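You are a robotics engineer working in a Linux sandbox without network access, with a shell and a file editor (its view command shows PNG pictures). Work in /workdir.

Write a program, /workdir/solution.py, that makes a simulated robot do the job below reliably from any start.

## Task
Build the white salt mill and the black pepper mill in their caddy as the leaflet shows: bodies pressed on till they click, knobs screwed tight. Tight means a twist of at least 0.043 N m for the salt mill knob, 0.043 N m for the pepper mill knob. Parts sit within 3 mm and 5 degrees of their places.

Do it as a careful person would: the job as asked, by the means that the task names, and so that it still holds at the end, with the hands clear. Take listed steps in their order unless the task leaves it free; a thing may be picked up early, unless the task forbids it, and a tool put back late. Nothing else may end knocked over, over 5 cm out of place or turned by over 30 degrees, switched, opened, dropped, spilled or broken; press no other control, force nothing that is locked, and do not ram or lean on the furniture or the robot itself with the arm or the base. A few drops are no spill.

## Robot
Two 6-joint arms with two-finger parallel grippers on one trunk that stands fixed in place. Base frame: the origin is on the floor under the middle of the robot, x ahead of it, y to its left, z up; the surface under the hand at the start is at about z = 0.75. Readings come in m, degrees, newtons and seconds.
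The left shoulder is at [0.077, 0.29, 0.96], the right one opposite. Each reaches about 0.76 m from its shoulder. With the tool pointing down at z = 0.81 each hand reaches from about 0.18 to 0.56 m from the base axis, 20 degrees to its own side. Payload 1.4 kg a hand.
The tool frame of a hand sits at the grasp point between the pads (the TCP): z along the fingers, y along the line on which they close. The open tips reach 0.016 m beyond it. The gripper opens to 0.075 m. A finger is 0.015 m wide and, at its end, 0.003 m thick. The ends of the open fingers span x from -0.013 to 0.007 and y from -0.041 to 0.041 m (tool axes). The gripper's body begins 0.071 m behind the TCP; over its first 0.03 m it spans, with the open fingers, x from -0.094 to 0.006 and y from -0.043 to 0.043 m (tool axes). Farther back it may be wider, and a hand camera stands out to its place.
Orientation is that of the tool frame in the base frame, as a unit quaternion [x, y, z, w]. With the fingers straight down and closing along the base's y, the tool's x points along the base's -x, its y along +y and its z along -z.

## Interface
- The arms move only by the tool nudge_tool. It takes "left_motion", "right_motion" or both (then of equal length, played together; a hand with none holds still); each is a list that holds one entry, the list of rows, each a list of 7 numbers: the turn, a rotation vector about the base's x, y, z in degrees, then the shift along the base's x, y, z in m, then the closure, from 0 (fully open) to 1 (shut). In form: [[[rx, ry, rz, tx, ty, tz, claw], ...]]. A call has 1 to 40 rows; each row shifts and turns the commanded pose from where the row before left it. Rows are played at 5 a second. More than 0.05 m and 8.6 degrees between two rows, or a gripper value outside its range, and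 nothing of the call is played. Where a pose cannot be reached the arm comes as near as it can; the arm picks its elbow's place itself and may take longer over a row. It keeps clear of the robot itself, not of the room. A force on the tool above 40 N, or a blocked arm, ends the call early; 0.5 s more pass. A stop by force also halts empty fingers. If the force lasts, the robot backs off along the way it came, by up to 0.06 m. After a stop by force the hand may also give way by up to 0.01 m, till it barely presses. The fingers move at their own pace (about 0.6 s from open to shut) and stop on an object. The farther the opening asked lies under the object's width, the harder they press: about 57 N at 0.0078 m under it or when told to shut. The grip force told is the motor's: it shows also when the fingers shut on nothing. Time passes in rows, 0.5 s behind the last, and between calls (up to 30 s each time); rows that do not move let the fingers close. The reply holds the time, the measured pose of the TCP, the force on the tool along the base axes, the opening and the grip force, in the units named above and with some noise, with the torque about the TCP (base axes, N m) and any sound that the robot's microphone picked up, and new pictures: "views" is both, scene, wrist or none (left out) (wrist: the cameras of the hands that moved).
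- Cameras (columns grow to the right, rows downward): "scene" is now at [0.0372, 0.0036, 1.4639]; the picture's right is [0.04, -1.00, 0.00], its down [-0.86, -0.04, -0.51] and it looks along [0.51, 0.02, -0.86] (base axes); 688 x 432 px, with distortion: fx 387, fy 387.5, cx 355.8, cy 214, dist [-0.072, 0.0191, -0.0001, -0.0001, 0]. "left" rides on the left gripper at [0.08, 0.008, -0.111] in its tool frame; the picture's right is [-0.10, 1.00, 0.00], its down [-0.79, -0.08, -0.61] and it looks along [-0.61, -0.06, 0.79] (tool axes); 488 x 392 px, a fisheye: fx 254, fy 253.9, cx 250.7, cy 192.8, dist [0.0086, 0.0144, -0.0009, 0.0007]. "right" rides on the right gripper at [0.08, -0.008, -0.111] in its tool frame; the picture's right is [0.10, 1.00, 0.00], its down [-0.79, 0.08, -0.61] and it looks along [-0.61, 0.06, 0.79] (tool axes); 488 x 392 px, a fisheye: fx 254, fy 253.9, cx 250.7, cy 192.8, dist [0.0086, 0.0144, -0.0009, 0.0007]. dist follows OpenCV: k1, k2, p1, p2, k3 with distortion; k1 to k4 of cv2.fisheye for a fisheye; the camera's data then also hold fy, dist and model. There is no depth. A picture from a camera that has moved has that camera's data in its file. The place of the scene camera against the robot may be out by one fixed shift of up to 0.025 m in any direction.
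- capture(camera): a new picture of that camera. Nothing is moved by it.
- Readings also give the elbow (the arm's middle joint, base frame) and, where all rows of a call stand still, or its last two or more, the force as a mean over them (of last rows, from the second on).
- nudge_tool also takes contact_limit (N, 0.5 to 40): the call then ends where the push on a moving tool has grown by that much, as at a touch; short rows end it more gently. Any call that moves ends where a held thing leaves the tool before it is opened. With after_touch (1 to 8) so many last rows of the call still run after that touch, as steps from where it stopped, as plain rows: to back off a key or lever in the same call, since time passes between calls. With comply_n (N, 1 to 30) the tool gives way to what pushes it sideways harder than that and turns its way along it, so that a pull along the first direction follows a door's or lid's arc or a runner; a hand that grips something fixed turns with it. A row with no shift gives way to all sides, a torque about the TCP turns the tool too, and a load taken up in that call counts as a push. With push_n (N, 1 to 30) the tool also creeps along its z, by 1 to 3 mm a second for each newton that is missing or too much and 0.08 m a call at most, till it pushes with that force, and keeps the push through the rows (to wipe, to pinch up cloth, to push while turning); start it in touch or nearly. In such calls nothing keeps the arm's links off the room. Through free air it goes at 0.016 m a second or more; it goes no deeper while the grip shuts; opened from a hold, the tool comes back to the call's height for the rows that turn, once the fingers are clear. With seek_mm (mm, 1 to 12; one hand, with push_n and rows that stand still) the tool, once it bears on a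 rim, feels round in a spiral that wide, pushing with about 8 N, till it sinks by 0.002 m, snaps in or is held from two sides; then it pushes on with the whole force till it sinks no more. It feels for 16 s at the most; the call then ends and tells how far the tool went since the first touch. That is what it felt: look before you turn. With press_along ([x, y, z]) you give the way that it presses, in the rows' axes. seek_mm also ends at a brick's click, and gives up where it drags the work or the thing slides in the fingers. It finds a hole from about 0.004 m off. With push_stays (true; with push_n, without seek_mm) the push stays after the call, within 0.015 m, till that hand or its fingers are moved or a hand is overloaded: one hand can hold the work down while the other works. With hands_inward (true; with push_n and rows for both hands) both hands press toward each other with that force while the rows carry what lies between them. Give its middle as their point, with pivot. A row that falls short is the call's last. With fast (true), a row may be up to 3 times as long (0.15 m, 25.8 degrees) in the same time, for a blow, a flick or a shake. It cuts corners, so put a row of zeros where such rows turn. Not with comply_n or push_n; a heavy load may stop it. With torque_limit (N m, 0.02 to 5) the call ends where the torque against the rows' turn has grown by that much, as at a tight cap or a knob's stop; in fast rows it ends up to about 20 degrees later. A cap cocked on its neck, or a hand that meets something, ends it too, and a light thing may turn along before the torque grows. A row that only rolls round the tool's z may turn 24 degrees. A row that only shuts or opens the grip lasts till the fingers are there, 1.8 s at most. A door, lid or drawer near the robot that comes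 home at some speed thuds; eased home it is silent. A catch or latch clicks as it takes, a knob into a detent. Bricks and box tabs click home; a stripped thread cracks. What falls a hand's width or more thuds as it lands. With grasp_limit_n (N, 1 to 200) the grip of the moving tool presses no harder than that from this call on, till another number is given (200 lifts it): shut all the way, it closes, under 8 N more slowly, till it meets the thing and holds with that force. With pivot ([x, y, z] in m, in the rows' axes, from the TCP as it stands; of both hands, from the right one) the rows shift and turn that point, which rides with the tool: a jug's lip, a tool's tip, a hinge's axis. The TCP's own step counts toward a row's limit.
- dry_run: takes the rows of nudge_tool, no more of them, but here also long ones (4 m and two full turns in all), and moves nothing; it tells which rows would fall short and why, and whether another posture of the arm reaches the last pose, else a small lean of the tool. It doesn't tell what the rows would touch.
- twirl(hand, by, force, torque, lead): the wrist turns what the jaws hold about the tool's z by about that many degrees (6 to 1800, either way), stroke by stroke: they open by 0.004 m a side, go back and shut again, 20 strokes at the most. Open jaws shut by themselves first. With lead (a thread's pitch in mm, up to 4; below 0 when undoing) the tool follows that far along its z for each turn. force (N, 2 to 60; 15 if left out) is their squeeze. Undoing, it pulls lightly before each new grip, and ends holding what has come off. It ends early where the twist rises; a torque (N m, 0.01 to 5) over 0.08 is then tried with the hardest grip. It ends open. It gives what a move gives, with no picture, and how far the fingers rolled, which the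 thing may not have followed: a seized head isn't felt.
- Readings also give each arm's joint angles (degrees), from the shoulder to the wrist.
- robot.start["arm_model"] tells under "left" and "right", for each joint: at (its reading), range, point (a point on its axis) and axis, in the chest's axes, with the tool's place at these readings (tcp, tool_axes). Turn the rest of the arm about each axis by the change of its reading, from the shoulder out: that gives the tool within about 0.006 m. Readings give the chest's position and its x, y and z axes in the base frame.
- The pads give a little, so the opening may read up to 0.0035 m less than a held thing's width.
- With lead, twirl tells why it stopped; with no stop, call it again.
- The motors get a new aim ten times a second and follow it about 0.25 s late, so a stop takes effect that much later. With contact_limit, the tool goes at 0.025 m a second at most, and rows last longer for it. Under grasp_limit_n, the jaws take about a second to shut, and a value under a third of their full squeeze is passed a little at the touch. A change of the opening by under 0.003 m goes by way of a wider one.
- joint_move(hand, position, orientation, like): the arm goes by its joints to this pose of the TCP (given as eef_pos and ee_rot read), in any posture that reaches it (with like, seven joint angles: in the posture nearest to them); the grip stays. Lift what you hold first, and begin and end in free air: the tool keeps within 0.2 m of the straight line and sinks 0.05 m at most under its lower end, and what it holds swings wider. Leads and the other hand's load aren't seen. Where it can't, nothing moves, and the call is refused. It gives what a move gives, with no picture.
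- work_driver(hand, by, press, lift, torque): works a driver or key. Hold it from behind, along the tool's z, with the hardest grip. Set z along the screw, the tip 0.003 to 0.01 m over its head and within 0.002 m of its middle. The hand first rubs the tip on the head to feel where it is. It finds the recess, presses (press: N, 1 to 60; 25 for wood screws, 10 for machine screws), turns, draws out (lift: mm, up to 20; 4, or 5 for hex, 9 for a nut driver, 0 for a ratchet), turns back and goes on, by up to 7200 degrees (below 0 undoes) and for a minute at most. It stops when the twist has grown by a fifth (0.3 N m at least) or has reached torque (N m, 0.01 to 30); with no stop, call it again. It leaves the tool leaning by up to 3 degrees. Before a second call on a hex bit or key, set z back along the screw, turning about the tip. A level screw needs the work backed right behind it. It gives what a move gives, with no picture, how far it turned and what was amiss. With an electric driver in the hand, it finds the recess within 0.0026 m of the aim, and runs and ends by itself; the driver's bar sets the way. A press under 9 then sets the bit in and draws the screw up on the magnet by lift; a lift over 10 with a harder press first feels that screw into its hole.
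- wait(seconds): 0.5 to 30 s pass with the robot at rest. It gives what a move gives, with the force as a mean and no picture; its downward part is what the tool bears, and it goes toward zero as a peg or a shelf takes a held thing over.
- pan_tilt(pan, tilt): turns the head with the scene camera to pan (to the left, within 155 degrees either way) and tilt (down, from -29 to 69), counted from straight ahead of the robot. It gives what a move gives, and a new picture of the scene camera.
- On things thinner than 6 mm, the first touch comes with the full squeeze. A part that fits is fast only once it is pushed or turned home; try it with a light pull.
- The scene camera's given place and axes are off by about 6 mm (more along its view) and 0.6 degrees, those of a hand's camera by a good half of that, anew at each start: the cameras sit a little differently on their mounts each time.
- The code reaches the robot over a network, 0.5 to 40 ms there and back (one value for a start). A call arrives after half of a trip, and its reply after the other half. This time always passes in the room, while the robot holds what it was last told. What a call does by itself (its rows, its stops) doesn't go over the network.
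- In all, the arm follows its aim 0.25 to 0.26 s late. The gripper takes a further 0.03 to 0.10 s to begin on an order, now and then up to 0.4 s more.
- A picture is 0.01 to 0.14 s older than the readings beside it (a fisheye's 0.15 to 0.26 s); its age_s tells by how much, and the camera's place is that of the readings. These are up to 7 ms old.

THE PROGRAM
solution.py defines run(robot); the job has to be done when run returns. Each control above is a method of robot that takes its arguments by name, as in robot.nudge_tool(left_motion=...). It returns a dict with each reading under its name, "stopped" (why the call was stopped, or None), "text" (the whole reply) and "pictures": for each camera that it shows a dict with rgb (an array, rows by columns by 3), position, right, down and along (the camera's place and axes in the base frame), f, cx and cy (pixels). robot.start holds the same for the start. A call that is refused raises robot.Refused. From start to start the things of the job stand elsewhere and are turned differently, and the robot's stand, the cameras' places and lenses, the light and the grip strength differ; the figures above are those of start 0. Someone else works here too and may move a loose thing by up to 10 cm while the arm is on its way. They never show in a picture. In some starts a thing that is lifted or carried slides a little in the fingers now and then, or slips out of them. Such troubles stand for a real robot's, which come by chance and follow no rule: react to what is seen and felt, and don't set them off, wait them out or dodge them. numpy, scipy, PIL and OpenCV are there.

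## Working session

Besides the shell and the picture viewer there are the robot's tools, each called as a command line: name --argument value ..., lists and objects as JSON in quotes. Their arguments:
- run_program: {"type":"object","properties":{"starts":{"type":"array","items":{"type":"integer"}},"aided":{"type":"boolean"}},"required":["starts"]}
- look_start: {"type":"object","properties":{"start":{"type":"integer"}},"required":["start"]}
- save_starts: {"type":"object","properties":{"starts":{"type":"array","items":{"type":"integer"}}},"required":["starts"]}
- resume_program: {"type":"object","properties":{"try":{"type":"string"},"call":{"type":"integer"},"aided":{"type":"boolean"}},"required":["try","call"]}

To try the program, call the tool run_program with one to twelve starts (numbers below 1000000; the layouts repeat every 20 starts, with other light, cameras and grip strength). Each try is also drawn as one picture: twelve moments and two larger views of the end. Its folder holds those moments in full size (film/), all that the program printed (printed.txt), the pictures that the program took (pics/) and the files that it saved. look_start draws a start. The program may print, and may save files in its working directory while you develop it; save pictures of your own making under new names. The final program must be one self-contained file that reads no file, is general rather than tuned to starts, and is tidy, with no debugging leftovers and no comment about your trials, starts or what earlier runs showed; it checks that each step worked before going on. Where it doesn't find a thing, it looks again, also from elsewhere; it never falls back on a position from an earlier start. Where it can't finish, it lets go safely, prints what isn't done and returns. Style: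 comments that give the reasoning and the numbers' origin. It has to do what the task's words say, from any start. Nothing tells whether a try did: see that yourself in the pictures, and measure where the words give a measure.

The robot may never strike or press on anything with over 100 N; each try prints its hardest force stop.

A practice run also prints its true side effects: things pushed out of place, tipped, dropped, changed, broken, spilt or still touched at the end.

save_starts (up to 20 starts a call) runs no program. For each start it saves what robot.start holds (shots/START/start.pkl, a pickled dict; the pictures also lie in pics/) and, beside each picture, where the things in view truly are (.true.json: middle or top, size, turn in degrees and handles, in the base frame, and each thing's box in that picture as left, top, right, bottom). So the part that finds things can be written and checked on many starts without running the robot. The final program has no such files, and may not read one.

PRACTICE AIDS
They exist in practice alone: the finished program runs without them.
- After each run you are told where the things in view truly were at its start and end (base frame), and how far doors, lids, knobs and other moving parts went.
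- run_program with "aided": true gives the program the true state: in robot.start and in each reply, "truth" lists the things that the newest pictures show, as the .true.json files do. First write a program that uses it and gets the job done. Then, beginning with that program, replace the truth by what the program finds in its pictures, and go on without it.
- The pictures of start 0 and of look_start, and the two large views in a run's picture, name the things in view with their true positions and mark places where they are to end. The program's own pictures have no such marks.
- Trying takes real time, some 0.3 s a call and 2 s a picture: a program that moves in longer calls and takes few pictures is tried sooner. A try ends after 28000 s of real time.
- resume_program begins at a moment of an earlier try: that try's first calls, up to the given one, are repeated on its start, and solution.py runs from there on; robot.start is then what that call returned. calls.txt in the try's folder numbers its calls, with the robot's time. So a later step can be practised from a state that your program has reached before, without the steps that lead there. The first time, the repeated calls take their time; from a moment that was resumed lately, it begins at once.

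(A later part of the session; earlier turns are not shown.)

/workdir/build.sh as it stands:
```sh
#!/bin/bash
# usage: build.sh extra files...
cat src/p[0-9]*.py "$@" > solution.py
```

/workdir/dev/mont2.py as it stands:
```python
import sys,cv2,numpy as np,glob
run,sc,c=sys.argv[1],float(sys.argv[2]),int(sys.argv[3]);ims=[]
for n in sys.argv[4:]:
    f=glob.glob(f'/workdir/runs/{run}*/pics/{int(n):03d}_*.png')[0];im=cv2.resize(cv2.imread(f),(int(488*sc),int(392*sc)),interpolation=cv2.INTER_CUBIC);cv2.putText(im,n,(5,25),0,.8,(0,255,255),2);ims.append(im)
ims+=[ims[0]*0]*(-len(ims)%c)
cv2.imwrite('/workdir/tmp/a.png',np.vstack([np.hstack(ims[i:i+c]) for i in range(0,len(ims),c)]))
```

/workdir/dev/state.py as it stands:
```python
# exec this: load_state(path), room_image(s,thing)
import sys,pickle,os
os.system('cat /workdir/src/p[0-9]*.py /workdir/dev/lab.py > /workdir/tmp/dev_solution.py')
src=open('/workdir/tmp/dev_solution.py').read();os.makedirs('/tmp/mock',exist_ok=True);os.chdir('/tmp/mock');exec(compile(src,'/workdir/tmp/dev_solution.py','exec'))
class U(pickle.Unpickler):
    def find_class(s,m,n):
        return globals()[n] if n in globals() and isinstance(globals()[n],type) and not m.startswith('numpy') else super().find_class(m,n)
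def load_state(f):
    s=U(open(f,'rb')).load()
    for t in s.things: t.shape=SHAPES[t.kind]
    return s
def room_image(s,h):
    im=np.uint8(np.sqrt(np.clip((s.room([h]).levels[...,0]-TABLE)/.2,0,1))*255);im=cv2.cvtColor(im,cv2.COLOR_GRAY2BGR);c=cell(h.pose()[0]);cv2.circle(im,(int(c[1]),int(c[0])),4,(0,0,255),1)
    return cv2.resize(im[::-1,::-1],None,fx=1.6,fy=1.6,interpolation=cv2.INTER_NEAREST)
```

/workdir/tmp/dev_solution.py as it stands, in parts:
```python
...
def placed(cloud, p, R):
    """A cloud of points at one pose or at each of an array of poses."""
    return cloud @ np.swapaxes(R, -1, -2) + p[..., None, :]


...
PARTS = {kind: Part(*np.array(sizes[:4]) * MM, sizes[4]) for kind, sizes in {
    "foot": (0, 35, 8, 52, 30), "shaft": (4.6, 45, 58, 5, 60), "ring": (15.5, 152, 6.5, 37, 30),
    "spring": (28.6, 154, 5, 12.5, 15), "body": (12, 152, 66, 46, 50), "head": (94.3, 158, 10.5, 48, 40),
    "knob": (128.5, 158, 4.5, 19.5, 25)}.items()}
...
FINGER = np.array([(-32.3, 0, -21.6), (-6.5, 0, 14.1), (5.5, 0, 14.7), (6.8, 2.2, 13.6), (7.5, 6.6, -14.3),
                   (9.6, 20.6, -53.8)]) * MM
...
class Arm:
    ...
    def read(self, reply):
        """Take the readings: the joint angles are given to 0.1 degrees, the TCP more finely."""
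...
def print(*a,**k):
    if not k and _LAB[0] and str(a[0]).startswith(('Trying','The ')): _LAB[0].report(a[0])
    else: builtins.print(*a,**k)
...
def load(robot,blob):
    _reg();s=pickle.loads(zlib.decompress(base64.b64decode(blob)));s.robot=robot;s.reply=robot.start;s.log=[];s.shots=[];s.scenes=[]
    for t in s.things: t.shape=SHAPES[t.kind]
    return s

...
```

View /workdir/tmp/a.png

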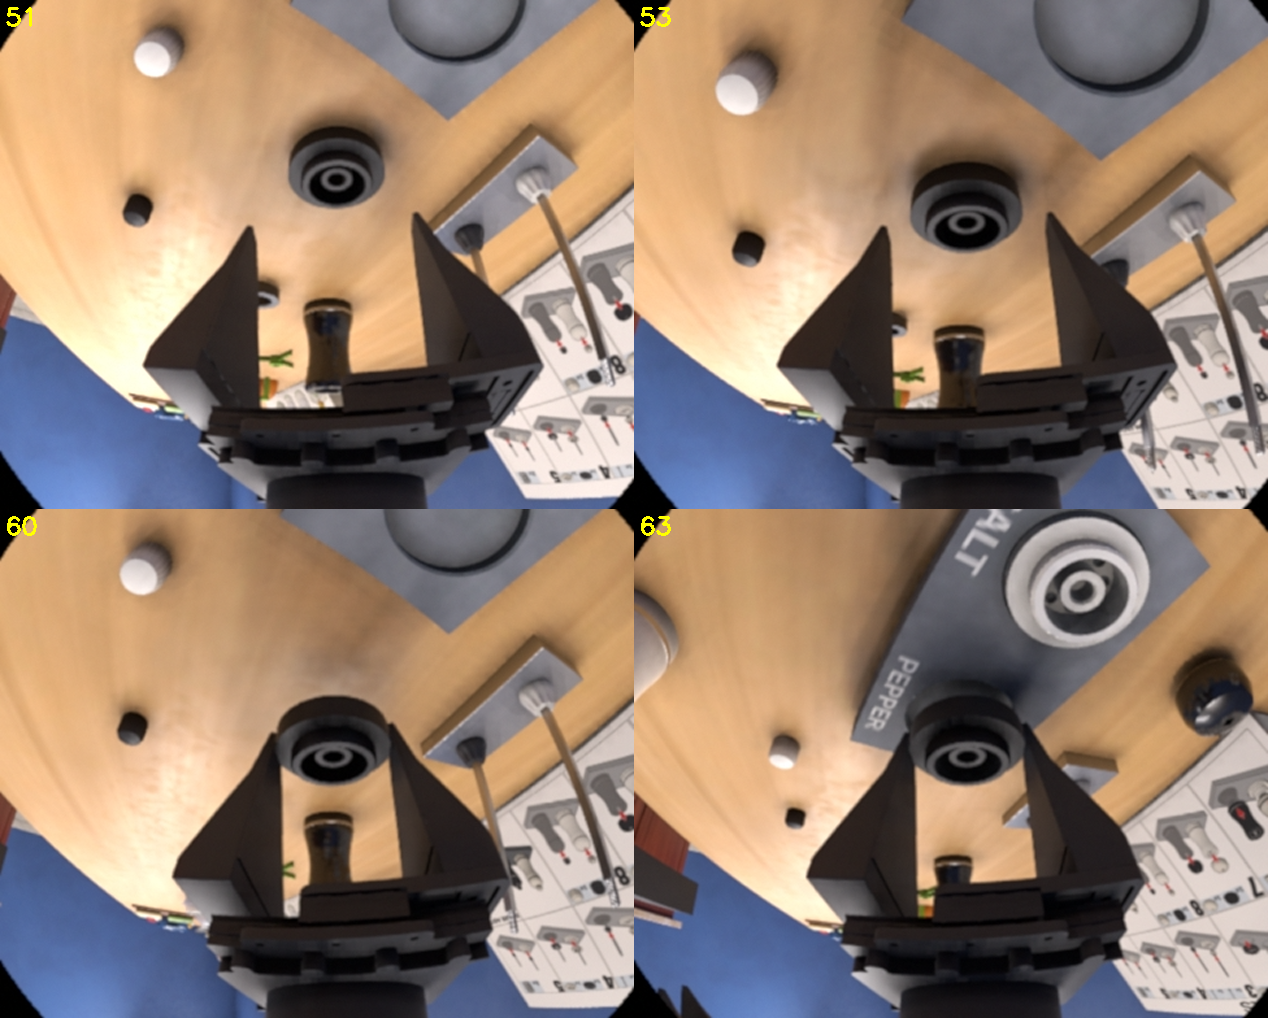

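```bash
cd /workdir && export OMP_NUM_THREADS=1 && cat > /tmp/gz.py <<'E'
exec(open('/workdir/dev/state.py').read())
import glob
from collections import defaultdict
D=defaultdict(list)
for f in sorted(glob.glob('/workdir/runs/02[4-9]*/shots.pkl')+glob.glob('/workdir/runs/03*/shots.pkl')):
    try: S=pickle.load(open(f,'rb'))
    except Exception: continue
    last=None
    for i,sh in enumerate(S):
        if sh['held'] and sh['held']!=last and i+1<len(S) and S[i+1]['held']==sh['held']:
            u=S[i+1];p,R=u['things'][u['held']];o,A=u['tool'];k=u['held'].split()[1]
            z=((placed(FINGER,o,A)-p)@R[:,2]).min()
            if R[2,2]>.95: D[k].append((round((z-PARTS[k].grip)*1000,1),f.split('/')[-2]))
        last=sh['held']
for k,v in D.items():
    a=np.array([x[0] for x in v]);v.sort()
    builtins.print(k,len(a),'mean %.1f sd %.1f'%(a.mean(),a.std()),[(float(x),n) for x,n in v[:5]],[(float(x),n) for x,n in v[-3:]])
E
python3 /tmp/gz.py
```

```text
foot 77 mean -0.8 sd 1.6 [(-4.7, '037_start173'), (-4.5, '024_start138'), (-4.1, '025_start141'), (-3.9, '024_start128'), (-3.3, '024_start129')] [(2.8, '024_start135'), (2.8, '025_start145'), (3.5, '025_start147')]
shaft 67 mean 1.1 sd 5.7 [(-6.6, '024_start132'), (-4.6, '025_start141'), (-4.0, '024_start139'), (-3.2, '028_start155'), (-3.1, '036_start173')] [(5.3, '025_start145'), (31.0, '033_start141'), (32.5, '033_start133')]
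ring 72 mean 0.0 sd 1.6 [(-4.3, '024_start135'), (-3.5, '028_start141'), (-2.8, '028_start155'), (-2.8, '033_start141'), (-2.5, '033_start150')] [(3.2, '025_start146'), (3.5, '024_start138'), (4.2, '024_start135')]
spring 56 mean 0.7 sd 1.9 [(-6.9, '024_start134'), (-3.0, '024_start129'), (-2.6, '025_start144'), (-2.0, '025_start156'), (-1.8, '024_start135')] [(3.8, '024_start138'), (4.5, '025_start149'), (5.3, '024_start130')]
body 75 mean -0.2 sd 2.5 [(-12.6, '031_start148'), (-11.2, '031_start127'), (-1.9, '024_start137'), (-1.8, '024_start134'), (-1.7, '024_start128')] [(4.9, '025_start147'), (5.7, '025_start145'), (7.8, '025_start146')]
head 60 mean -1.6 sd 1.9 [(-7.5, '025_start155'), (-6.8, '024_start133'), (-6.5, '024_start132'), (-5.9, '025_start143'), (-4.4, '024_start130')] [(0.9, '025_start156'), (1.0, '025_start141'), (1.2, '025_start145')]
knob 50 mean -0.3 sd 1.6 [(-3.8, '024_start131'), (-3.7, '024_start132'), (-2.7, '024_start129'), (-2.7, '024_start132'), (-2.7, '024_start133')] [(2.0, '025_start145'), (3.2, '025_start146'), (3.8, '024_start128')]
```

```bash
cd /workdir && ./build.sh && awk 'length>120' solution.py | wc -l && python3 -c "import ast;ast.parse(open('solution.py').read())" && grep -n "open(\|pickle\|truth\|say(" solution.py; mkdir -p tmp/v35 && cp src/p*.py solution.py tmp/v35/ && md5sum solution.py && wc -l solution.py && sed -n 1,40p solution.py
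```

```text
0
09348a335822e33e61ed40634ab78966  solution.py
2315 solution.py
"""Build the salt mill and the pepper mill in their caddy.

The leaflet's order is kept, each step for both mills: feet, shafts, rings, springs, bodies,
heads and knobs.

The parts fit with about 1 mm of play, while the fingertips lie several millimetres and degrees
from where the motors read them. So nothing is done by the readings alone. One Kalman filter
holds the errors of both arms, the seats of the cameras and the poses of all things; each picture
of a hand's camera corrects it by the outlines of the parts in view, the held one included.
Things are found, and found again when they have been moved, by their colour against the wood.

Each step is checked: a grip by its width, a fit by the depth that the part is seen to reach, a
body by its click, a knob by its height and the twist that it takes. A step that fails is tried
again after a new look, with another grip. A part that has slipped out of the fingers is looked
for from several sides and stood up again, if need be by passing it from hand to hand.

Units are metres, radians and newtons unless stated; poses are in the base frame.
"""
from collections import Counter, namedtuple
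from functools import lru_cache
from itertools import product

import cv2
import numpy as np
from scipy.interpolate import PchipInterpolator
from scipy.spatial.transform import Rotation

MM, DEG = 0.001, np.pi / 180
UP = np.array([0.0, 0.0, 1.0])
TABLE = 0.75
SIDE = {"left": 1.0, "right": -1.0}


# ---------------------------------------------------------------- geometry

def unit(v):
    return v / np.maximum(np.linalg.norm(v, axis=-1, keepdims=True), 1e-12)


def skew(v):
```

run_program --starts '[184,185,186,187,188,189,190,191,192,193,194,195]'

```text
start 184: the program ran to its end; ended at 1368 s after 592 calls; force stops 0; side effects: none; picture: runs/038_start184/film.png
truly, at the start (base frame, m): mill caddy middle [0.356, -0.012, 0.759], turned 177.0 degrees; salt mill foot middle [0.504, 0.215, 0.759], turned 128.0 degrees; salt grinder shaft middle [0.525, 0.117, 0.819], turned -87.0 degrees; salt grinder ring middle [0.695, 0.358, 0.757], turned -3.0 degrees; mill spring middle [0.425, 0.164, 0.758], turned 1.0 degrees; salt mill head middle [0.615, 0.033, 0.767], turned 9.0 degrees; pepper mill foot middle [0.384, -0.246, 0.759], turned -7.0 degrees; pepper grinder shaft middle [0.528, 0.057, 0.819], turned -87.0 degrees; pepper grinder ring middle [0.586, -0.246, 0.757], turned -12.0 degrees; mill spring middle [0.703, -0.303, 0.758], turned -147.0 degrees; pepper mill head middle [0.531, -0.154, 0.767], turned 16.0 degrees; salt mill body middle [0.516, 0.319, 0.794], turned -105.0 degrees; salt mill knob middle [0.405, 0.124, 0.758], turned -29.0 degrees; pepper mill body middle [0.53, -0.034, 0.794], turned 167.0 degrees; pepper mill knob middle [0.502, -0.241, 0.758], turned 51.0 degrees; pulp sweep middle [0.572, -0.406,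 0.757], turned -40.0 degrees
truly, at the end (base frame, m): mill caddy middle [0.356, -0.012, 0.759], turned 177.0 degrees; salt mill foot middle [0.399, -0.017, 0.77], turned 18.0 degrees; salt mill head middle [0.398, -0.017, 0.872], turned 83.0 degrees; pepper mill foot middle [0.313, -0.014, 0.77], turned 123.0 degrees; pepper mill head middle [0.314, -0.014, 0.872], turned 59.0 degrees; salt mill body middle [0.399, -0.017, 0.817], turned -158.0 degrees; salt mill knob middle [0.398, -0.017, 0.898], turned -21.0 degrees; pepper mill body middle [0.313, -0.014, 0.817], turned 157.0 degrees; pepper mill knob middle [0.314, -0.014, 0.898], turned 78.0 degrees; juicer jug middle [0.504, -0.523, 0.78], turned -174.0 degrees
Trying to fit the pepper foot: something near the pepper foot has been moved.
Trying to fit the pepper body: the pepper body slipped out of the fingers.
The salt knob took a twist of 0.10 N m.
The pepper knob took a twist of 0.11 N m.
Both mills are built, and their knobs are tight.

start 185: the program ran to its end; ended at 1372 s after 609 calls; force stops 0; side effects: none; picture: runs/038_start185/film.png
truly, at the start (base frame, m): mill caddy middle [0.488, -0.098, 0.759], turned -3.0 degrees; salt mill foot middle [0.577, 0.204, 0.759], turned -87.0 degrees; salt grinder shaft middle [0.648, 0.073, 0.819], turned -78.0 degrees; salt grinder ring middle [0.335, 0.251, 0.757], turned -48.0 degrees; mill spring middle [0.502, 0.104, 0.758], turned -36.0 degrees; salt mill head middle [0.533, 0.046, 0.767], turned 30.0 degrees; pepper mill foot middle [0.535, -0.277, 0.759], turned -101.0 degrees; pepper grinder shaft middle [0.66, 0.014, 0.819], turned -78.0 degrees; pepper grinder ring middle [0.577, -0.184, 0.757], turned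 103.0 degrees; mill spring middle [0.627, -0.199, 0.758], turned -126.0 degrees; pepper mill head middle [0.305, -0.201, 0.767], turned -164.0 degrees; salt mill body middle [0.377, 0.039, 0.794], turned 107.0 degrees; salt mill knob middle [0.326, 0.159, 0.758], turned 30.0 degrees; pepper mill body middle [0.734, -0.287, 0.794], turned -25.0 degrees; pepper mill knob middle [0.407, -0.323, 0.758], turned -172.0 degrees; shaft holder middle [0.654, 0.043, 0.756], turned -78.0 degrees
truly, at the end (base frame, m): mill caddy middle [0.488, -0.098, 0.759], turned -3.0 degrees; salt mill foot middle [0.445, -0.091, 0.77], turned -125.0 degrees; salt mill head middle [0.446, -0.092, 0.872], turned 48.0 degrees; pepper mill head middle [0.531, -0.096, 0.872], turned -137.0 degrees; salt mill body middle [0.445, -0.091, 0.817], turned 77.0 degrees; salt mill knob middle [0.446, -0.092, 0.898], turned 24.0 degrees; pepper mill body middle [0.531, -0.095, 0.817], turned 39.0 degrees; pepper mill knob middle [0.531, -0.096, 0.898], turned -90.0 degrees
Trying to fit the pepper spring: something near the pepper spring has been moved.
The salt knob took a twist of 0.12 N m.
The pepper knob took a twist of 0.14 N m.
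Both mills are built, and their knobs are tight.

start 186: the program ran to its end; ended at 1393 s after 630 calls; force stops 0; side effects: none; picture: runs/038_start186/film.png
truly, at the start (base frame, m): mill caddy middle [0.434, 0.102, 0.759], turned 0.0 degrees; salt mill foot middle [0.678, 0.198, 0.759], turned -154.0 degrees; salt grinder shaft middle [0.663, 0.083, 0.819], turned -80.0 degrees; salt grinder ring middle [0.588, 0.283, 0.757], turned -179.0 degrees; mill spring middle [0.559, 0.188, 0.758], turned -167.0 degrees; salt mill head middle [0.457, 0.292, 0.767], turned -75.0 degrees; pepper mill foot middle [0.495, -0.216, 0.759], turned 32.0 degrees; pepper grinder shaft middle [0.674, 0.024, 0.819], turned -80.0 degrees; pepper grinder ring middle [0.636, -0.061, 0.757], turned -35.0 degrees; mill spring middle [0.435, -0.11, 0.758], turned 160.0 degrees; pepper mill head middle [0.664, -0.186, 0.767], turned 143.0 degrees; salt mill body middle [0.633, 0.395, 0.794], turned -63.0 degrees; salt mill knob middle [0.485, 0.378, 0.758], turned -129.0 degrees; pepper mill body middle [0.543, -0.063, 0.794], turned -97.0 degrees; pepper mill knob middle [0.52, 0.026, 0.758], turned -62.0 degrees; pulp sweep middle [0.622, -0.356, 0.757], turned -40.0 degrees
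truly, at the end (base frame, m): mill caddy middle [0.434, 0.102, 0.759], turned -1.0 degrees; salt mill foot middle [0.392, 0.107, 0.77], turned 162.0 degrees; salt mill head middle [0.392, 0.107, 0.872], turned -107.0 degrees; pepper mill foot middle [0.478, 0.105, 0.77], turned 48.0 degrees; pepper mill head middle [0.478, 0.105, 0.872], turned -152.0 degrees; salt mill body middle [0.392, 0.107, 0.817], turned -119.0 degrees; salt mill knob middle [0.392, 0.107, 0.898], turned -177.0 degrees; pepper mill body middle [0.478, 0.105, 0.817], turned -75.0 degrees; pepper mill knob middle [0.478, 0.105, 0.898], turned -69.0 degrees; juicer jug middle [0.554, -0.473, 0.78], turned -174.0 degrees
The salt knob took a twist of 0.09 N m.
The pepper knob took a twist of 0.13 N m.
Both mills are built, and their knobs are tight.

start 187: the program ran to its end; ended at 1371 s after 629 calls; force stops 0; side effects: none; picture: runs/038_start187/film.png
truly, at the start (base frame, m): mill caddy middle [0.435, 0.024, 0.759], turned 154.0 degrees; salt mill foot middle [0.365, 0.205, 0.759], turned -130.0 degrees; salt grinder shaft middle [0.611, -0.01, 0.819], turned -88.0 degrees; salt grinder ring middle [0.446, 0.179, 0.757], turned 157.0 degrees; mill spring middle [0.517, 0.161, 0.758], turned 105.0 degrees; salt mill head middle [0.528, 0.395, 0.767], turned 151.0 degrees; pepper mill foot middle [0.643, -0.268, 0.759], turned -56.0 degrees; pepper grinder shaft middle [0.612, -0.07, 0.819], turned -88.0 degrees; pepper grinder ring middle [0.445, -0.133, 0.757], turned 162.0 degrees; mill spring middle [0.322, -0.089, 0.758], turned -82.0 degrees; pepper mill head middle [0.503, -0.23, 0.767], turned -175.0 degrees; salt mill body middle [0.614,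 0.177, 0.794], turned 153.0 degrees; salt mill knob middle [0.387, 0.395, 0.758], turned 165.0 degrees; pepper mill body middle [0.587, -0.148, 0.794], turned 1.0 degrees; pepper mill knob middle [0.406, -0.298, 0.758], turned 75.0 degrees; shaft holder middle [0.612, -0.04, 0.756], turned -88.0 degrees
truly, at the end (base frame, m): mill caddy middle [0.435, 0.024, 0.759], turned 154.0 degrees; salt mill foot middle [0.473, 0.002, 0.77], turned -171.0 degrees; salt mill head middle [0.474, 0.002, 0.872], turned 117.0 degrees; pepper mill foot middle [0.394, 0.039, 0.77], turned -44.0 degrees; pepper mill head middle [0.394, 0.04, 0.872], turned -140.0 degrees; salt mill body middle [0.473, 0.002, 0.817], turned 97.0 degrees; salt mill knob middle [0.474, 0.002, 0.898], turned 145.0 degrees; pepper mill body middle [0.394, 0.039, 0.817], turned 17.0 degrees; pepper mill knob middle [0.394, 0.04, 0.898], turned 106.0 degrees; juicer jug middle [0.504, -0.523, 0.78], turned -174.0 degrees; pulp sweep middle [0.572, -0.406, 0.757], turned -40.0 degrees
The salt knob took a twist of 0.12 N m.
The pepper knob took a twist of 0.13 N m.
Both mills are built, and their knobs are tight.

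start 188: the program ran to its end; ended at 1520 s after 658 calls; force stops 0; side effects: none; picture: runs/038_start188/film.png
truly, at the start (base frame, m): mill caddy middle [0.536, -0.157, 0.759], turned -11.0 degrees; salt mill foot middle [0.575, 0.33, 0.759], turned -126.0 degrees; salt grinder shaft middle [0.57, 0.025, 0.819], turned -79.0 degrees; salt grinder ring middle [0.576, 0.202, 0.757], turned -155.0 degrees; mill spring middle [0.358, 0.056, 0.758], turned -174.0 degrees; salt mill head middle [0.643, 0.12, 0.767], turned 172.0 degrees; pepper mill foot middle [0.46, 0.029, 0.759], turned 110.0 degrees; pepper grinder shaft middle [0.582, -0.034, 0.819], turned -79.0 degrees; pepper grinder ring middle [0.413, -0.35, 0.757], turned 2.0 degrees; mill spring middle [0.653, -0.328, 0.758], turned 12.0 degrees; pepper mill head middle [0.554, -0.288, 0.767], turned 146.0 degrees; salt mill body middle [0.357, 0.174, 0.794], turned 19.0 degrees; salt mill knob middle [0.353, 0.234, 0.758], turned 171.0 degrees; pepper mill body middle [0.543, 0.119, 0.794], turned 166.0 degrees; pepper mill knob middle [0.686, -0.273, 0.758], turned 147.0 degrees; juicer jug middle [0.554, -0.573, 0.78], turned -174.0 degrees
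truly, at the end (base frame, m): mill caddy middle [0.536, -0.157, 0.759], turned -11.0 degrees; salt mill foot middle [0.494, -0.145, 0.77], turned 167.0 degrees; salt mill head middle [0.494, -0.145, 0.872], turned -165.0 degrees; pepper mill head middle [0.58, -0.162, 0.872], turned -119.0 degrees; salt mill body middle [0.494, -0.145, 0.817], turned -93.0 degrees; salt mill knob middle [0.493, -0.145, 0.898], turned 150.0 degrees; pepper mill body middle [0.579, -0.162, 0.817], turned 176.0 degrees; pepper mill knob middle [0.58, -0.162, 0.898], turned -123.0 degrees
Trying to fit the salt body: the salt body slipped out of the fingers.
The salt knob took a twist of 0.13 N m.
The pepper knob took a twist of 0.11 N m.
Both mills are built, and their knobs are tight.

start 189: the program ran to its end; ended at 1238 s after 539 calls; force stops 0; side effects: none; picture: runs/038_start189/film.png
truly, at the start (base frame, m): mill caddy middle [0.384, -0.017, 0.759], turned -31.0 degrees; salt mill foot middle [0.403, 0.287, 0.759], turned -108.0 degrees; salt grinder shaft middle [0.624, -0.019, 0.819], turned -97.0 degrees; salt grinder ring middle [0.541, 0.274, 0.757], turned 135.0 degrees; mill spring middle [0.601, 0.071, 0.758], turned 62.0 degrees; salt mill head middle [0.536, 0.148, 0.767], turned 57.0 degrees; pepper mill foot middle [0.336, -0.235, 0.759], turned 64.0 degrees; pepper grinder shaft middle [0.617, -0.078, 0.819], turned -97.0 degrees; pepper grinder ring middle [0.648, -0.226, 0.757], turned -143.0 degrees; mill spring middle [0.579, -0.224, 0.758], turned -94.0 degrees; pepper mill head middle [0.459, -0.417, 0.767], turned 17.0 degrees; salt mill body middle [0.418, 0.111, 0.794], turned -158.0 degrees; salt mill knob middle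 [0.655, 0.074, 0.758], turned -10.0 degrees; pepper mill body middle [0.582, -0.386, 0.794], turned 1.0 degrees; pepper mill knob middle [0.514, -0.08, 0.758], turned 55.0 degrees; juicer jug middle [0.504, -0.623, 0.78], turned -174.0 degrees
truly, at the end (base frame, m): mill caddy middle [0.384, -0.017, 0.759], turned -31.0 degrees; salt mill foot middle [0.349, 0.008, 0.77], turned -172.0 degrees; salt mill head middle [0.349, 0.007, 0.872], turned 27.0 degrees; pepper mill foot middle [0.423, -0.036, 0.77], turned 70.0 degrees; pepper mill head middle [0.423, -0.036, 0.872], turned 146.0 degrees; salt mill body middle [0.349, 0.008, 0.817], turned 169.0 degrees; salt mill knob middle [0.349, 0.007, 0.898], turned -66.0 degrees; pepper mill body middle [0.423, -0.037, 0.817], turned 46.0 degrees; pepper mill knob middle [0.423, -0.036, 0.898], turned 103.0 degrees
The salt knob took a twist of 0.16 N m.
The pepper knob took a twist of 0.11 N m.
Both mills are built, and their knobs are tight.

start 190: the program ran to its end; ended at 355 s after 131 calls; force stops 0; side effects: none; picture: runs/038_start190/film.png
truly, at the start (base frame, m): mill caddy middle [0.371, -0.117, 0.759], turned -101.0 degrees; salt mill foot middle [0.656, 0.0, 0.759], turned 146.0 degrees; salt grinder shaft middle [0.655, -0.09, 0.819], turned -77.0 degrees; salt grinder ring middle [0.515, 0.252, 0.757], turned -31.0 degrees; mill spring middle [0.539, 0.139, 0.758], turned 174.0 degrees; salt mill head middle [0.64, 0.187, 0.767], turned 74.0 degrees; pepper mill foot middle [0.45, -0.366, 0.759], turned 105.0 degrees; pepper grinder shaft middle [0.668, -0.149, 0.819], turned -77.0 degrees; pepper grinder ring middle [0.501, -0.091, 0.757], turned 174.0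 degrees; mill spring middle [0.51, -0.191, 0.758], turned -66.0 degrees; pepper mill head middle [0.514, -0.517, 0.767], turned 34.0 degrees; salt mill body middle [0.48, 0.004, 0.794], turned 74.0 degrees; salt mill knob middle [0.493, 0.168, 0.758], turned -154.0 degrees; pepper mill body middle [0.586, -0.413, 0.794], turned 82.0 degrees; pepper mill knob middle [0.579, -0.218, 0.758], turned 93.0 degrees; shaft holder middle [0.662, -0.119, 0.756], turned -77.0 degrees
truly, at the end (base frame, m): mill caddy middle [0.371, -0.117, 0.759], turned -101.0 degrees; salt mill foot middle [0.381, 0.069, 0.776], turned -121.0 degrees; salt grinder shaft middle [0.655, -0.09, 0.819], turned -77.0 degrees; salt grinder ring middle [0.515, 0.252, 0.757], turned -31.0 degrees; mill spring middle [0.539, 0.139, 0.758], turned 174.0 degrees; salt mill head middle [0.64, 0.187, 0.767], turned 74.0 degrees; pepper mill foot middle [0.45, -0.366, 0.759], turned 105.0 degrees; pepper grinder shaft middle [0.668, -0.149, 0.819], turned -77.0 degrees; pepper grinder ring middle [0.501, -0.091, 0.757], turned 174.0 degrees; mill spring middle [0.51, -0.191, 0.758], turned -66.0 degrees; pepper mill head middle [0.514, -0.517, 0.767], turned 34.0 degrees; salt mill body middle [0.48, 0.004, 0.794], turned 74.0 degrees; salt mill knob middle [0.493, 0.168, 0.758], turned -154.0 degrees; pepper mill body middle [0.586, -0.413, 0.794], turned 82.0 degrees; pepper mill knob middle [0.579, -0.218, 0.758], turned 93.0 degrees
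Trying to fit the salt foot: the salt foot doesn't go in.
Trying to fit the salt foot: the fingers didn't close on the salt foot.
Trying to fit the salt foot: the fingers didn't close on the salt foot.
Trying to fit the salt foot: something near the salt foot has been moved.
Trying to fit the salt foot: something near the salt foot has been moved.
Trying to fit the salt foot: something near the salt foot has been moved.
Not done: fit the salt foot; fit the pepper foot; fit the salt shaft; fit the pepper shaft; fit the salt ring; fit the pepper ring; fit the salt spring; fit the pepper spring; fit the salt body; fit the pepper body; fit the salt head; fit the pepper head; fit the salt knob; fit the pepper knob; screw down the salt knob; screw down the pepper knob; tighten the salt knob; tighten the pepper knob.

start 191: the program ran to its end; ended at 1322 s after 569 calls; force stops 0; side effects: none; picture: runs/038_start191/film.png
truly, at the start (base frame, m): mill caddy middle [0.435, -0.03, 0.759], turned 172.0 degrees; salt mill foot middle [0.287, 0.044, 0.759], turned -16.0 degrees; salt grinder shaft middle [0.611, -0.062, 0.819], turned -77.0 degrees; salt grinder ring middle [0.592, 0.193, 0.757], turned -172.0 degrees; mill spring middle [0.532, 0.169, 0.758], turned -141.0 degrees; salt mill head middle [0.516, 0.304, 0.767], turned -90.0 degrees; pepper mill foot middle [0.34, -0.276, 0.759], turned -112.0 degrees; pepper grinder shaft middle [0.624, -0.121, 0.819], turned -77.0 degrees; pepper grinder ring middle [0.467, -0.153, 0.757], turned 105.0 degrees; mill spring middle [0.412, -0.165, 0.758], turned -91.0 degrees; pepper mill head middle [0.627, -0.346, 0.767], turned 117.0 degrees; salt mill body middle [0.438, 0.074, 0.794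], turned 22.0 degrees; salt mill knob middle [0.638, -0.005, 0.758], turned 105.0 degrees; pepper mill body middle [0.426, -0.386, 0.794], turned 172.0 degrees; pepper mill knob middle [0.564, -0.242, 0.758], turned -29.0 degrees; shaft holder middle [0.617, -0.092, 0.756], turned -77.0 degrees
truly, at the end (base frame, m): mill caddy middle [0.435, -0.03, 0.759], turned 172.0 degrees; salt mill foot middle [0.477, -0.041, 0.77], turned -65.0 degrees; salt mill head middle [0.476, -0.041, 0.872], turned -93.0 degrees; pepper mill foot middle [0.391, -0.028, 0.77], turned -100.0 degrees; pepper mill head middle [0.391, -0.029, 0.872], turned 127.0 degrees; salt mill body middle [0.477, -0.041, 0.817], turned -10.0 degrees; salt mill knob middle [0.476, -0.041, 0.898], turned 99.0 degrees; pepper mill body middle [0.391, -0.028, 0.817], turned -151.0 degrees; pepper mill knob middle [0.391, -0.029, 0.898], turned -7.0 degrees
The salt knob took a twist of 0.13 N m.
The pepper knob took a twist of 0.15 N m.
Both mills are built, and their knobs are tight.

start 192: the program ran to its end; ended at 1401 s after 617 calls; force stops 0; side effects: none; picture: runs/038_start192/film.png
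truly, at the start (base frame, m): mill caddy middle [0.489, 0.025, 0.759], turned -90.0 degrees; salt mill foot middle [0.682, 0.375, 0.759], turned -22.0 degrees; salt grinder shaft middle [0.574, 0.079, 0.819], turned -81.0 degrees; salt grinder ring middle [0.465, 0.452, 0.757], turned -142.0 degrees; mill spring middle [0.526, 0.242, 0.758], turned 17.0 degrees; salt mill head middle [0.588, 0.196, 0.767], turned -77.0 degrees; pepper mill foot middle [0.418, -0.3, 0.759], turned 61.0 degrees; pepper grinder shaft middle [0.584, 0.019, 0.819], turned -81.0 degrees; pepper grinder ring middle [0.508, -0.121, 0.757], turned 156.0 degrees; mill spring middle [0.497, -0.247, 0.758], turned -167.0 degrees; pepper mill head middle [0.418, -0.13, 0.767], turned -83.0 degrees; salt mill body middle [0.358, -0.008, 0.794], turned -145.0 degrees; salt mill knob middle [0.518, 0.17, 0.758], turned 157.0 degrees; pepper mill body middle [0.337, -0.197, 0.794], turned -3.0 degrees; pepper mill knob middle [0.584, -0.09, 0.758], turned -112.0 degrees; shaft holder middle [0.579, 0.049, 0.756], turned -81.0 degrees
truly, at the end (base frame, m): mill caddy middle [0.489, 0.025, 0.759], turned -90.0 degrees; salt mill foot middle [0.492, 0.069, 0.77], turned -79.0 degrees; salt mill head middle [0.491, 0.069, 0.872], turned 38.0 degrees; pepper mill foot middle [0.493, -0.019, 0.77], turned 80.0 degrees; pepper mill head middle [0.493, -0.018, 0.872], turned -18.0 degrees; salt mill body middle [0.492, 0.069, 0.817], turned -153.0 degrees; salt mill knob middle [0.491, 0.069, 0.898], turned -135.0 degrees; pepper mill body middle [0.493, -0.019, 0.817], turned -29.0 degrees; pepper mill knob middle [0.493, -0.018, 0.898], turned -89.0 degrees; juicer jug middle [0.504, -0.523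, 0.78], turned -174.0 degrees; pulp sweep middle [0.572, -0.406, 0.757], turned -40.0 degrees
Trying to fit the salt ring: something near the salt ring has been moved.
The salt knob took a twist of 0.09 N m.
The pepper knob took a twist of 0.09 N m.
Both mills are built, and their knobs are tight.

start 193: the program ran to its end; ended at 1392 s after 632 calls; force stops 0; side effects: none; picture: runs/038_start193/film.png
truly, at the start (base frame, m): mill caddy middle [0.532, 0.145, 0.759], turned -102.0 degrees; salt mill foot middle [0.432, 0.372, 0.759], turned 4.0 degrees; salt grinder shaft middle [0.635, 0.048, 0.819], turned -90.0 degrees; salt grinder ring middle [0.338, 0.244, 0.757], turned 49.0 degrees; mill spring middle [0.593, 0.263, 0.758], turned 106.0 degrees; salt mill head middle [0.659, 0.284, 0.767], turned -3.0 degrees; pepper mill foot middle [0.528, -0.005, 0.759], turned 70.0 degrees; pepper grinder shaft middle [0.635, -0.012, 0.819], turned -90.0 degrees; pepper grinder ring middle [0.529, -0.169, 0.757], turned 36.0 degrees; mill spring middle [0.525, -0.335, 0.758], turned 147.0 degrees; pepper mill head middle [0.66, 0.164, 0.767], turned 120.0 degrees; salt mill body middle [0.345, 0.12, 0.794], turned -121.0 degrees; salt mill knob middle [0.427, 0.034, 0.758], turned 88.0 degrees; pepper mill body middle [0.607, -0.188, 0.794], turned -51.0 degrees; pepper mill knob middle [0.419, -0.082, 0.758], turned -71.0 degrees; shaft holder middle [0.635, 0.018, 0.756], turned -90.0 degrees
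truly, at the end (base frame, m): mill caddy middle [0.532, 0.145, 0.759], turned -102.0 degrees; salt mill foot middle [0.545, 0.186, 0.77], turned -48.0 degrees; salt mill head middle [0.545, 0.185, 0.872], turned 47.0 degrees; pepper mill foot middle [0.528, 0.103, 0.77], turned 44.0 degrees; pepper mill head middle [0.528, 0.103, 0.872], turned -106.0 degrees; salt mill body middle [0.545, 0.186, 0.817], turned -127.0 degrees; salt mill knob middle [0.545, 0.185, 0.898], turned 137.0 degrees; pepper mill body middle [0.528, 0.103, 0.817], turned -45.0 degrees; pepper mill knob middle [0.528, 0.103, 0.898], turned -5.0 degrees
Trying to fit the pepper foot: the fingers didn't close on the pepper foot.
Trying to fit the salt spring: something near the salt spring has been moved.
The salt knob took a twist of 0.16 N m.
The pepper knob took a twist of 0.10 N m.
Both mills are built, and their knobs are tight.

start 194: the program ran to its end; ended at 1403 s after 646 calls; force stops 0; side effects: none; picture: runs/038_start194/film.png
truly, at the start (base frame, m): mill caddy middle [0.458, 0.061, 0.759], turned 11.0 degrees; salt mill foot middle [0.577, 0.23, 0.759], turned -80.0 degrees; salt grinder shaft middle [0.627, 0.069, 0.819], turned -93.0 degrees; salt grinder ring middle [0.52, 0.318, 0.757], turned -55.0 degrees; mill spring middle [0.537, 0.379, 0.758], turned 72.0 degrees; salt mill head middle [0.625, 0.325, 0.767], turned -99.0 degrees; pepper mill foot middle [0.413, -0.204, 0.759], turned -4.0 degrees; pepper grinder shaft middle [0.624, 0.009, 0.819], turned -93.0 degrees; pepper grinder ring middle [0.556, -0.204, 0.757], turned -147.0 degrees; mill spring middle [0.486, -0.155, 0.758], turned -61.0 degrees; pepper mill head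 middle [0.308, 0.082, 0.767], turned 38.0 degrees; salt mill body middle [0.488, 0.226, 0.794], turned 129.0 degrees; salt mill knob middle [0.287, 0.413, 0.758], turned -11.0 degrees; pepper mill body middle [0.494, -0.087, 0.794], turned -80.0 degrees; pepper mill knob middle [0.338, -0.021, 0.758], turned 164.0 degrees; juicer jug middle [0.504, -0.473, 0.78], turned -174.0 degrees
truly, at the end (base frame, m): mill caddy middle [0.458, 0.061, 0.759], turned 11.0 degrees; salt mill foot middle [0.415, 0.057, 0.77], turned -104.0 degrees; salt mill head middle [0.415, 0.057, 0.872], turned -139.0 degrees; pepper mill foot middle [0.5, 0.072, 0.77], turned 1.0 degrees; pepper mill head middle [0.5, 0.072, 0.872], turned 107.0 degrees; salt mill body middle [0.415, 0.057, 0.817], turned 82.0 degrees; salt mill knob middle [0.415, 0.057, 0.898], turned -116.0 degrees; pepper mill body middle [0.5, 0.072, 0.817], turned -76.0 degrees; pepper mill knob middle [0.501, 0.072, 0.898], turned -137.0 degrees; juicer jug middle [0.504, -0.473, 0.78], turned -174.0 degrees; pulp sweep middle [0.572, -0.356, 0.757], turned -40.0 degrees
The salt knob took a twist of 0.23 N m.
The pepper knob took a twist of 0.12 N m.
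Both mills are built, and their knobs are tight.

start 195: the program ran to its end; ended at 1294 s after 564 calls; force stops 0; side effects: none; picture: runs/038_start195/film.png
truly, at the start (base frame, m): mill caddy middle [0.352, 0.057, 0.759], turned 97.0 degrees; salt mill foot middle [0.558, 0.27, 0.759], turned 132.0 degrees; salt grinder shaft middle [0.625, 0.085, 0.819], turned -84.0 degrees; salt grinder ring middle [0.464, 0.113, 0.757], turned 2.0 degrees; mill spring middle [0.509, 0.12, 0.758], turned 161.0 degrees; salt mill head middle [0.556, 0.381, 0.767], turned 67.0 degrees; pepper mill foot middle [0.475, -0.172, 0.759], turned -79.0 degrees; pepper grinder shaft middle [0.631, 0.026, 0.819], turned -84.0 degrees; pepper grinder ring middle [0.546, -0.001, 0.757], turned -179.0 degrees; pepper mill head middle [0.683, -0.066, 0.767], turned -115.0 degrees; salt mill body middle [0.465, 0.363, 0.794], turned 123.0 degrees; salt mill knob middle [0.459, 0.428, 0.758], turned 106.0 degrees; pepper mill body middle [0.593, -0.173, 0.794], turned -134.0 degrees; pepper mill knob middle [0.489, 0.062, 0.758], turned 18.0 degrees; juicer jug middle [0.554, -0.473, 0.78], turned -174.0 degrees; juicer motor base middle [0.543, -0.645, 0.779], turned -90.0 degrees
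truly, at the end (base frame, m): mill caddy middle [0.352, 0.057, 0.759], turned 97.0 degrees; salt mill foot middle [0.353, 0.015, 0.77], turned 72.0 degrees; salt mill head middle [0.353, 0.015, 0.872], turned 1.0 degrees; pepper mill foot middle [0.343, 0.1, 0.77], turned -56.0 degrees; pepper mill head middle [0.343, 0.1, 0.872], turned -39.0 degrees; salt mill body middle [0.353, 0.015, 0.817], turned 55.0 degrees; salt mill knob middle [0.353, 0.015, 0.898], turned 25.0 degrees; pepper mill body middle [0.343, 0.1, 0.817], turned -89.0 degrees; pepper mill knob middle [0.343, 0.1, 0.898], turned -5.0 degrees; juicer jug middle [0.554, -0.473, 0.78], turned -174.0 degrees
The salt knob took a twist of 0.12 N m.
The pepper knob took a twist of 0.11 N m.
Both mills are built, and their knobs are tight.
```

```bash
cd /workdir; ls runs/038_start190 runs/038_start190/pics | tr '\n' ' '; cat runs/038_start190/calls.txt | cut -c1-150 | head -140
```

```text
runs/038_start190: calls.txt film film.png pics printed.txt solution.py  runs/038_start190/pics: 000_left.json 000_left.png 000_right.json 000_right.png 000_scene.json 000_scene.png 003_scene.json 003_scene.png 004_left.json 004_left.png 006_left.json 006_left.png 007_left.json 007_left.png 009_left.json 009_left.png 012_right.json 012_right.png 013_right.json 013_right.png 015_right.json 015_right.png 016_right.json 016_right.png 018_right.json 018_right.png 020_right.json 020_right.png 027_right.json 027_right.png 028_right.json 028_right.png 030_right.json 030_right.png 033_right.json 033_right.png 035_right.json 035_right.png 036_right.json 036_right.png 038_right.json 038_right.png 039_right.json 039_right.png 043_right.json 043_right.png 044_right.json 044_right.png 046_right.json 046_right.png 047_right.json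 047_right.png 049_right.json 049_right.png 052_right.json 052_right.png 054_right.json 054_right.png 055_right.json 055_right.png 057_right.json 057_right.png 058_right.json 058_right.png 063_right.json 063_right.png 064_right.json 064_right.png 066_right.json 066_right.png 067_right.json 067_right.png 069_right.json 069_right.png 074_right.json 074_right.png 076_right.json 076_right.png 077_right.json 077_right.png 079_right.json 079_right.png 080_right.json 080_right.png 086_right.json 086_right.png 087_right.json 087_right.png 088_right.json 088_right.png 090_right.json 090_right.png 091_right.json 091_right.png 096_right.json 096_right.png 097_right.json 097_right.png 098_right.json 098_right.png 100_right.json 100_right.png 101_right.json 101_right.png 102_right.json 102_right.png 105_scene.json 105_scene.png 106_right.json 106_right.png 107_right.json 107_right.png 108_right.json 108_right.png 111_right.json 111_right.png 112_right.json 112_right.png 113_right.json 113_right.png 118_right.json 118_right.png 121_scene.json 121_scene.png 122_scene.json 122_scene.png 123_left.json 123_left.png 124_left.json 124_left.png 125_left.json 125_left.png 126_left.json 126_left.png 128_left.json 128_left.png 129_left.json 129_left.png 130_left.json 130_left.png 131_left.json 131_left.png 134_right.json 134_right.png 135_right.json 135_right.png 142_right.json 142_right.png 143_right.json 143_right.png 145_scene.json 145_scene.png 146_right.json 146_right.png 148_right.json 148_right.png 150_scene.json 150_scene.png 151_right.json 151_right.png 152_right.json 152_right.png 154_right.json 154_right.png 157_scene.json 157_scene.png 158_left.json 158_left.png 159_left.json 159_left.png 160_left.json 160_left.png 162_left.json 162_left.png 1 2.9 s nudge_tool
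2 4.7 s nudge_tool
3 5.8 s pan_tilt
4 12.6 s nudge_tool
5 15.8 s nudge_tool
6 19.6 s nudge_tool
7 23.4 s nudge_tool
8 25.6 s nudge_tool
9 28.5 s nudge_tool
10 31.5 s nudge_tool
11 35.5 s nudge_tool
12 39.4 s nudge_tool
13 45.1 s nudge_tool
14 47.5 s nudge_tool
15 48.6 s nudge_tool
16 49.5 s nudge_tool
17 50.4 s nudge_tool
18 51.4 s nudge_tool
19 53.3 s nudge_tool
20 55.4 s nudge_tool
21 60.2 s nudge_tool
22 62.2 s nudge_tool
23 63.3 s nudge_tool
24 64.2 s nudge_tool
25 66.0 s nudge_tool
26 70.1 s nudge_tool
27 74.3 s nudge_tool
28 78.5 s nudge_tool
29 80.2 s nudge_tool
30 81.3 s nudge_tool
31 82.2 s nudge_tool
32 84.0 s nudge_tool
33 88.1 s nudge_tool
34 92.3 s nudge_tool
35 96.4 s nudge_tool
36 98.1 s nudge_tool
37 99.2 s nudge_tool
38 100.2 s nudge_tool
39 101.9 s nudge_tool
40 106.0 s nudge_tool
41 110.1 s nudge_tool
42 114.2 s nudge_tool
43 116.1 s nudge_tool
44 117.3 s nudge_tool
45 118.2 s nudge_tool
46 119.2 s nudge_tool
47 120.9 s nudge_tool
48 125.0 s nudge_tool
49 129.1 s nudge_tool
50 133.2 s nudge_tool
51 134.9 s nudge_tool
52 135.9 s nudge_tool
53 136.9 s nudge_tool
54 137.8 s nudge_tool
55 138.7 s nudge_tool
56 140.5 s nudge_tool
57 144.6 s nudge_tool
58 148.7 s nudge_tool
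59 152.8 s nudge_tool
60 154.7 s nudge_tool
61 155.8 s nudge_tool
62 156.8 s nudge_tool
63 157.7 s nudge_tool
64 158.6 s nudge_tool
65 160.3 s nudge_tool
66 164.4 s nudge_tool
67 168.6 s nudge_tool
68 172.7 s nudge_tool
69 174.7 s nudge_tool
70 175.8 s nudge_tool
71 176.7 s nudge_tool
72 177.7 s nudge_tool
73 179.4 s nudge_tool
74 183.5 s nudge_tool
75 187.6 s nudge_tool
76 191.7 s nudge_tool
77 193.4 s nudge_tool
78 197.7 s nudge_tool
79 200.7 s nudge_tool
80 201.7 s pan_tilt
81 209.3 s nudge_tool
82 211.7 s nudge_tool
83 213.2 s nudge_tool
84 215.0 s nudge_tool
85 217.3 s nudge_tool
86 221.6 s nudge_tool
87 223.8 s nudge_tool
88 224.9 s nudge_tool
89 228.4 s nudge_tool
90 230.0 s nudge_tool
91 234.3 s nudge_tool
92 243.4 s nudge_tool
93 244.4 s pan_tilt
94 245.6 s pan_tilt
95 248.2 s nudge_tool
96 253.8 s nudge_tool
97 256.6 s nudge_tool
98 259.7 s nudge_tool
99 263.3 s nudge_tool
100 268.0 s nudge_tool
101 271.8 s nudge_tool
102 275.6 s nudge_tool
103 279.6 s nudge_tool
104 283.9 s nudge_tool
105 286.3 s nudge_tool
106 287.5 s nudge_tool
107 288.4 s nudge_tool
108 289.4 s nudge_tool
109 292.3 s nudge_tool
110 293.8 s nudge_tool
111 298.4 s nudge_tool
112 299.7 s nudge_tool
113 303.7 s nudge_tool
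114 304.8 s pan_tilt
115 309.5 s nudge_tool
116 311.1 s nudge_tool
117 314.9 s nudge_tool
118 319.0 s nudge_tool
119 320.0 s pan_tilt
120 324.8 s nudge_tool
121 327.3 s nudge_tool
122 328.9 s nudge_tool
123 333.3 s nudge_tool
124 337.1 s nudge_tool
125 338.1 s pan_tilt
126 342.0 s nudge_tool
127 343.9 s nudge_tool
128 346.1 s nudge_tool
129 347.8 s nudge_tool
130 352.1 s nudge_tool
131 354.8 s nudge_tool
```

View /workdir/runs/038_start190/film.png

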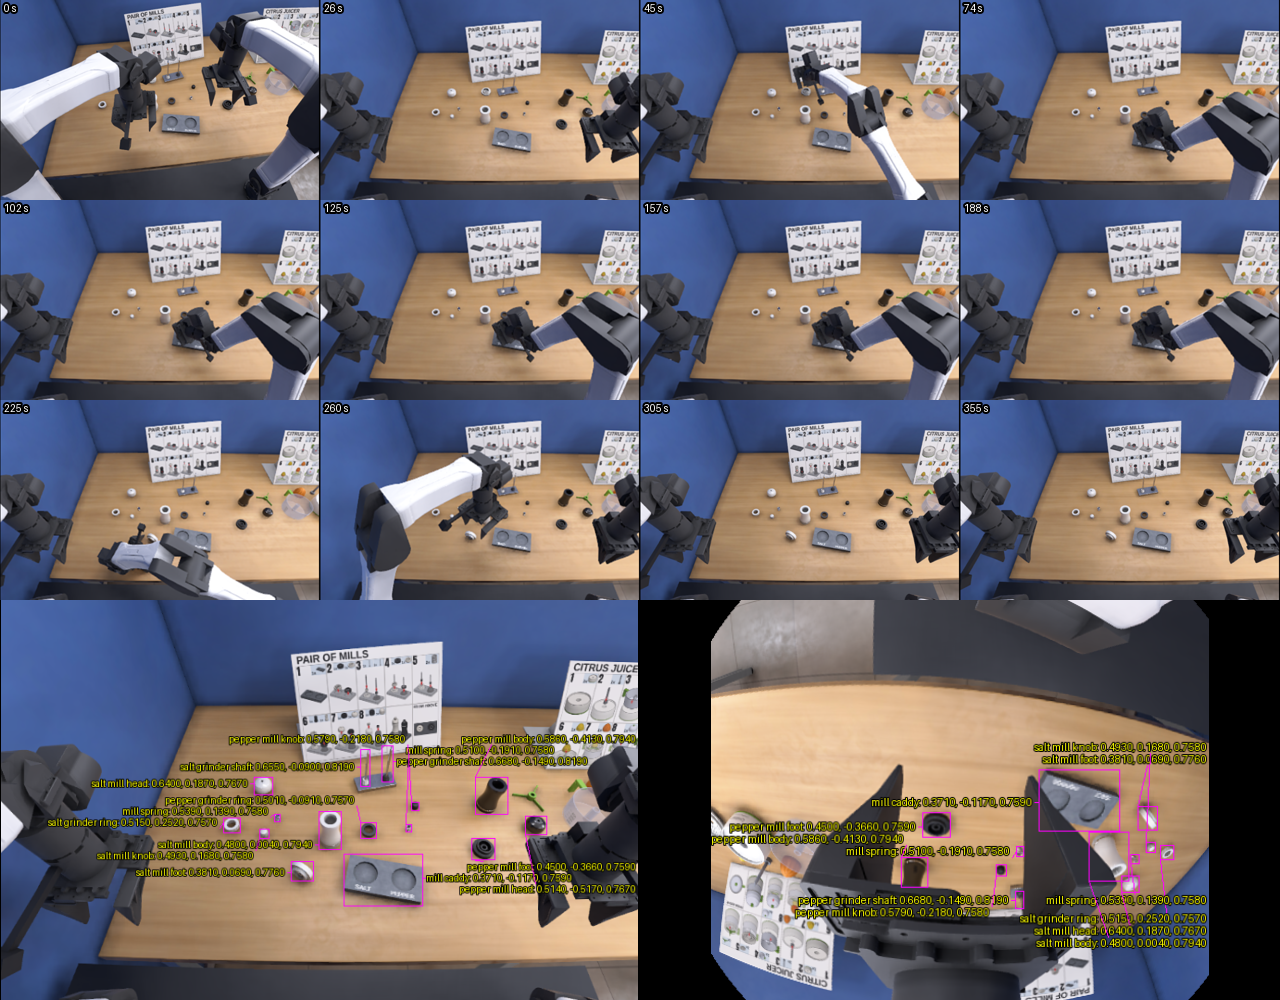

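```bash
cd /workdir && python3 dev/mont2.py 038_start190 0.85 3 18 20 27 28 30 33 35 57 100 101 102 106 && cp tmp/a.png tmp/b.png && python3 dev/mont2.py 038_start190 0.85 3 107 108 111 112 113 118 134 135 142 146 151 152
```

```text
(no output)
```

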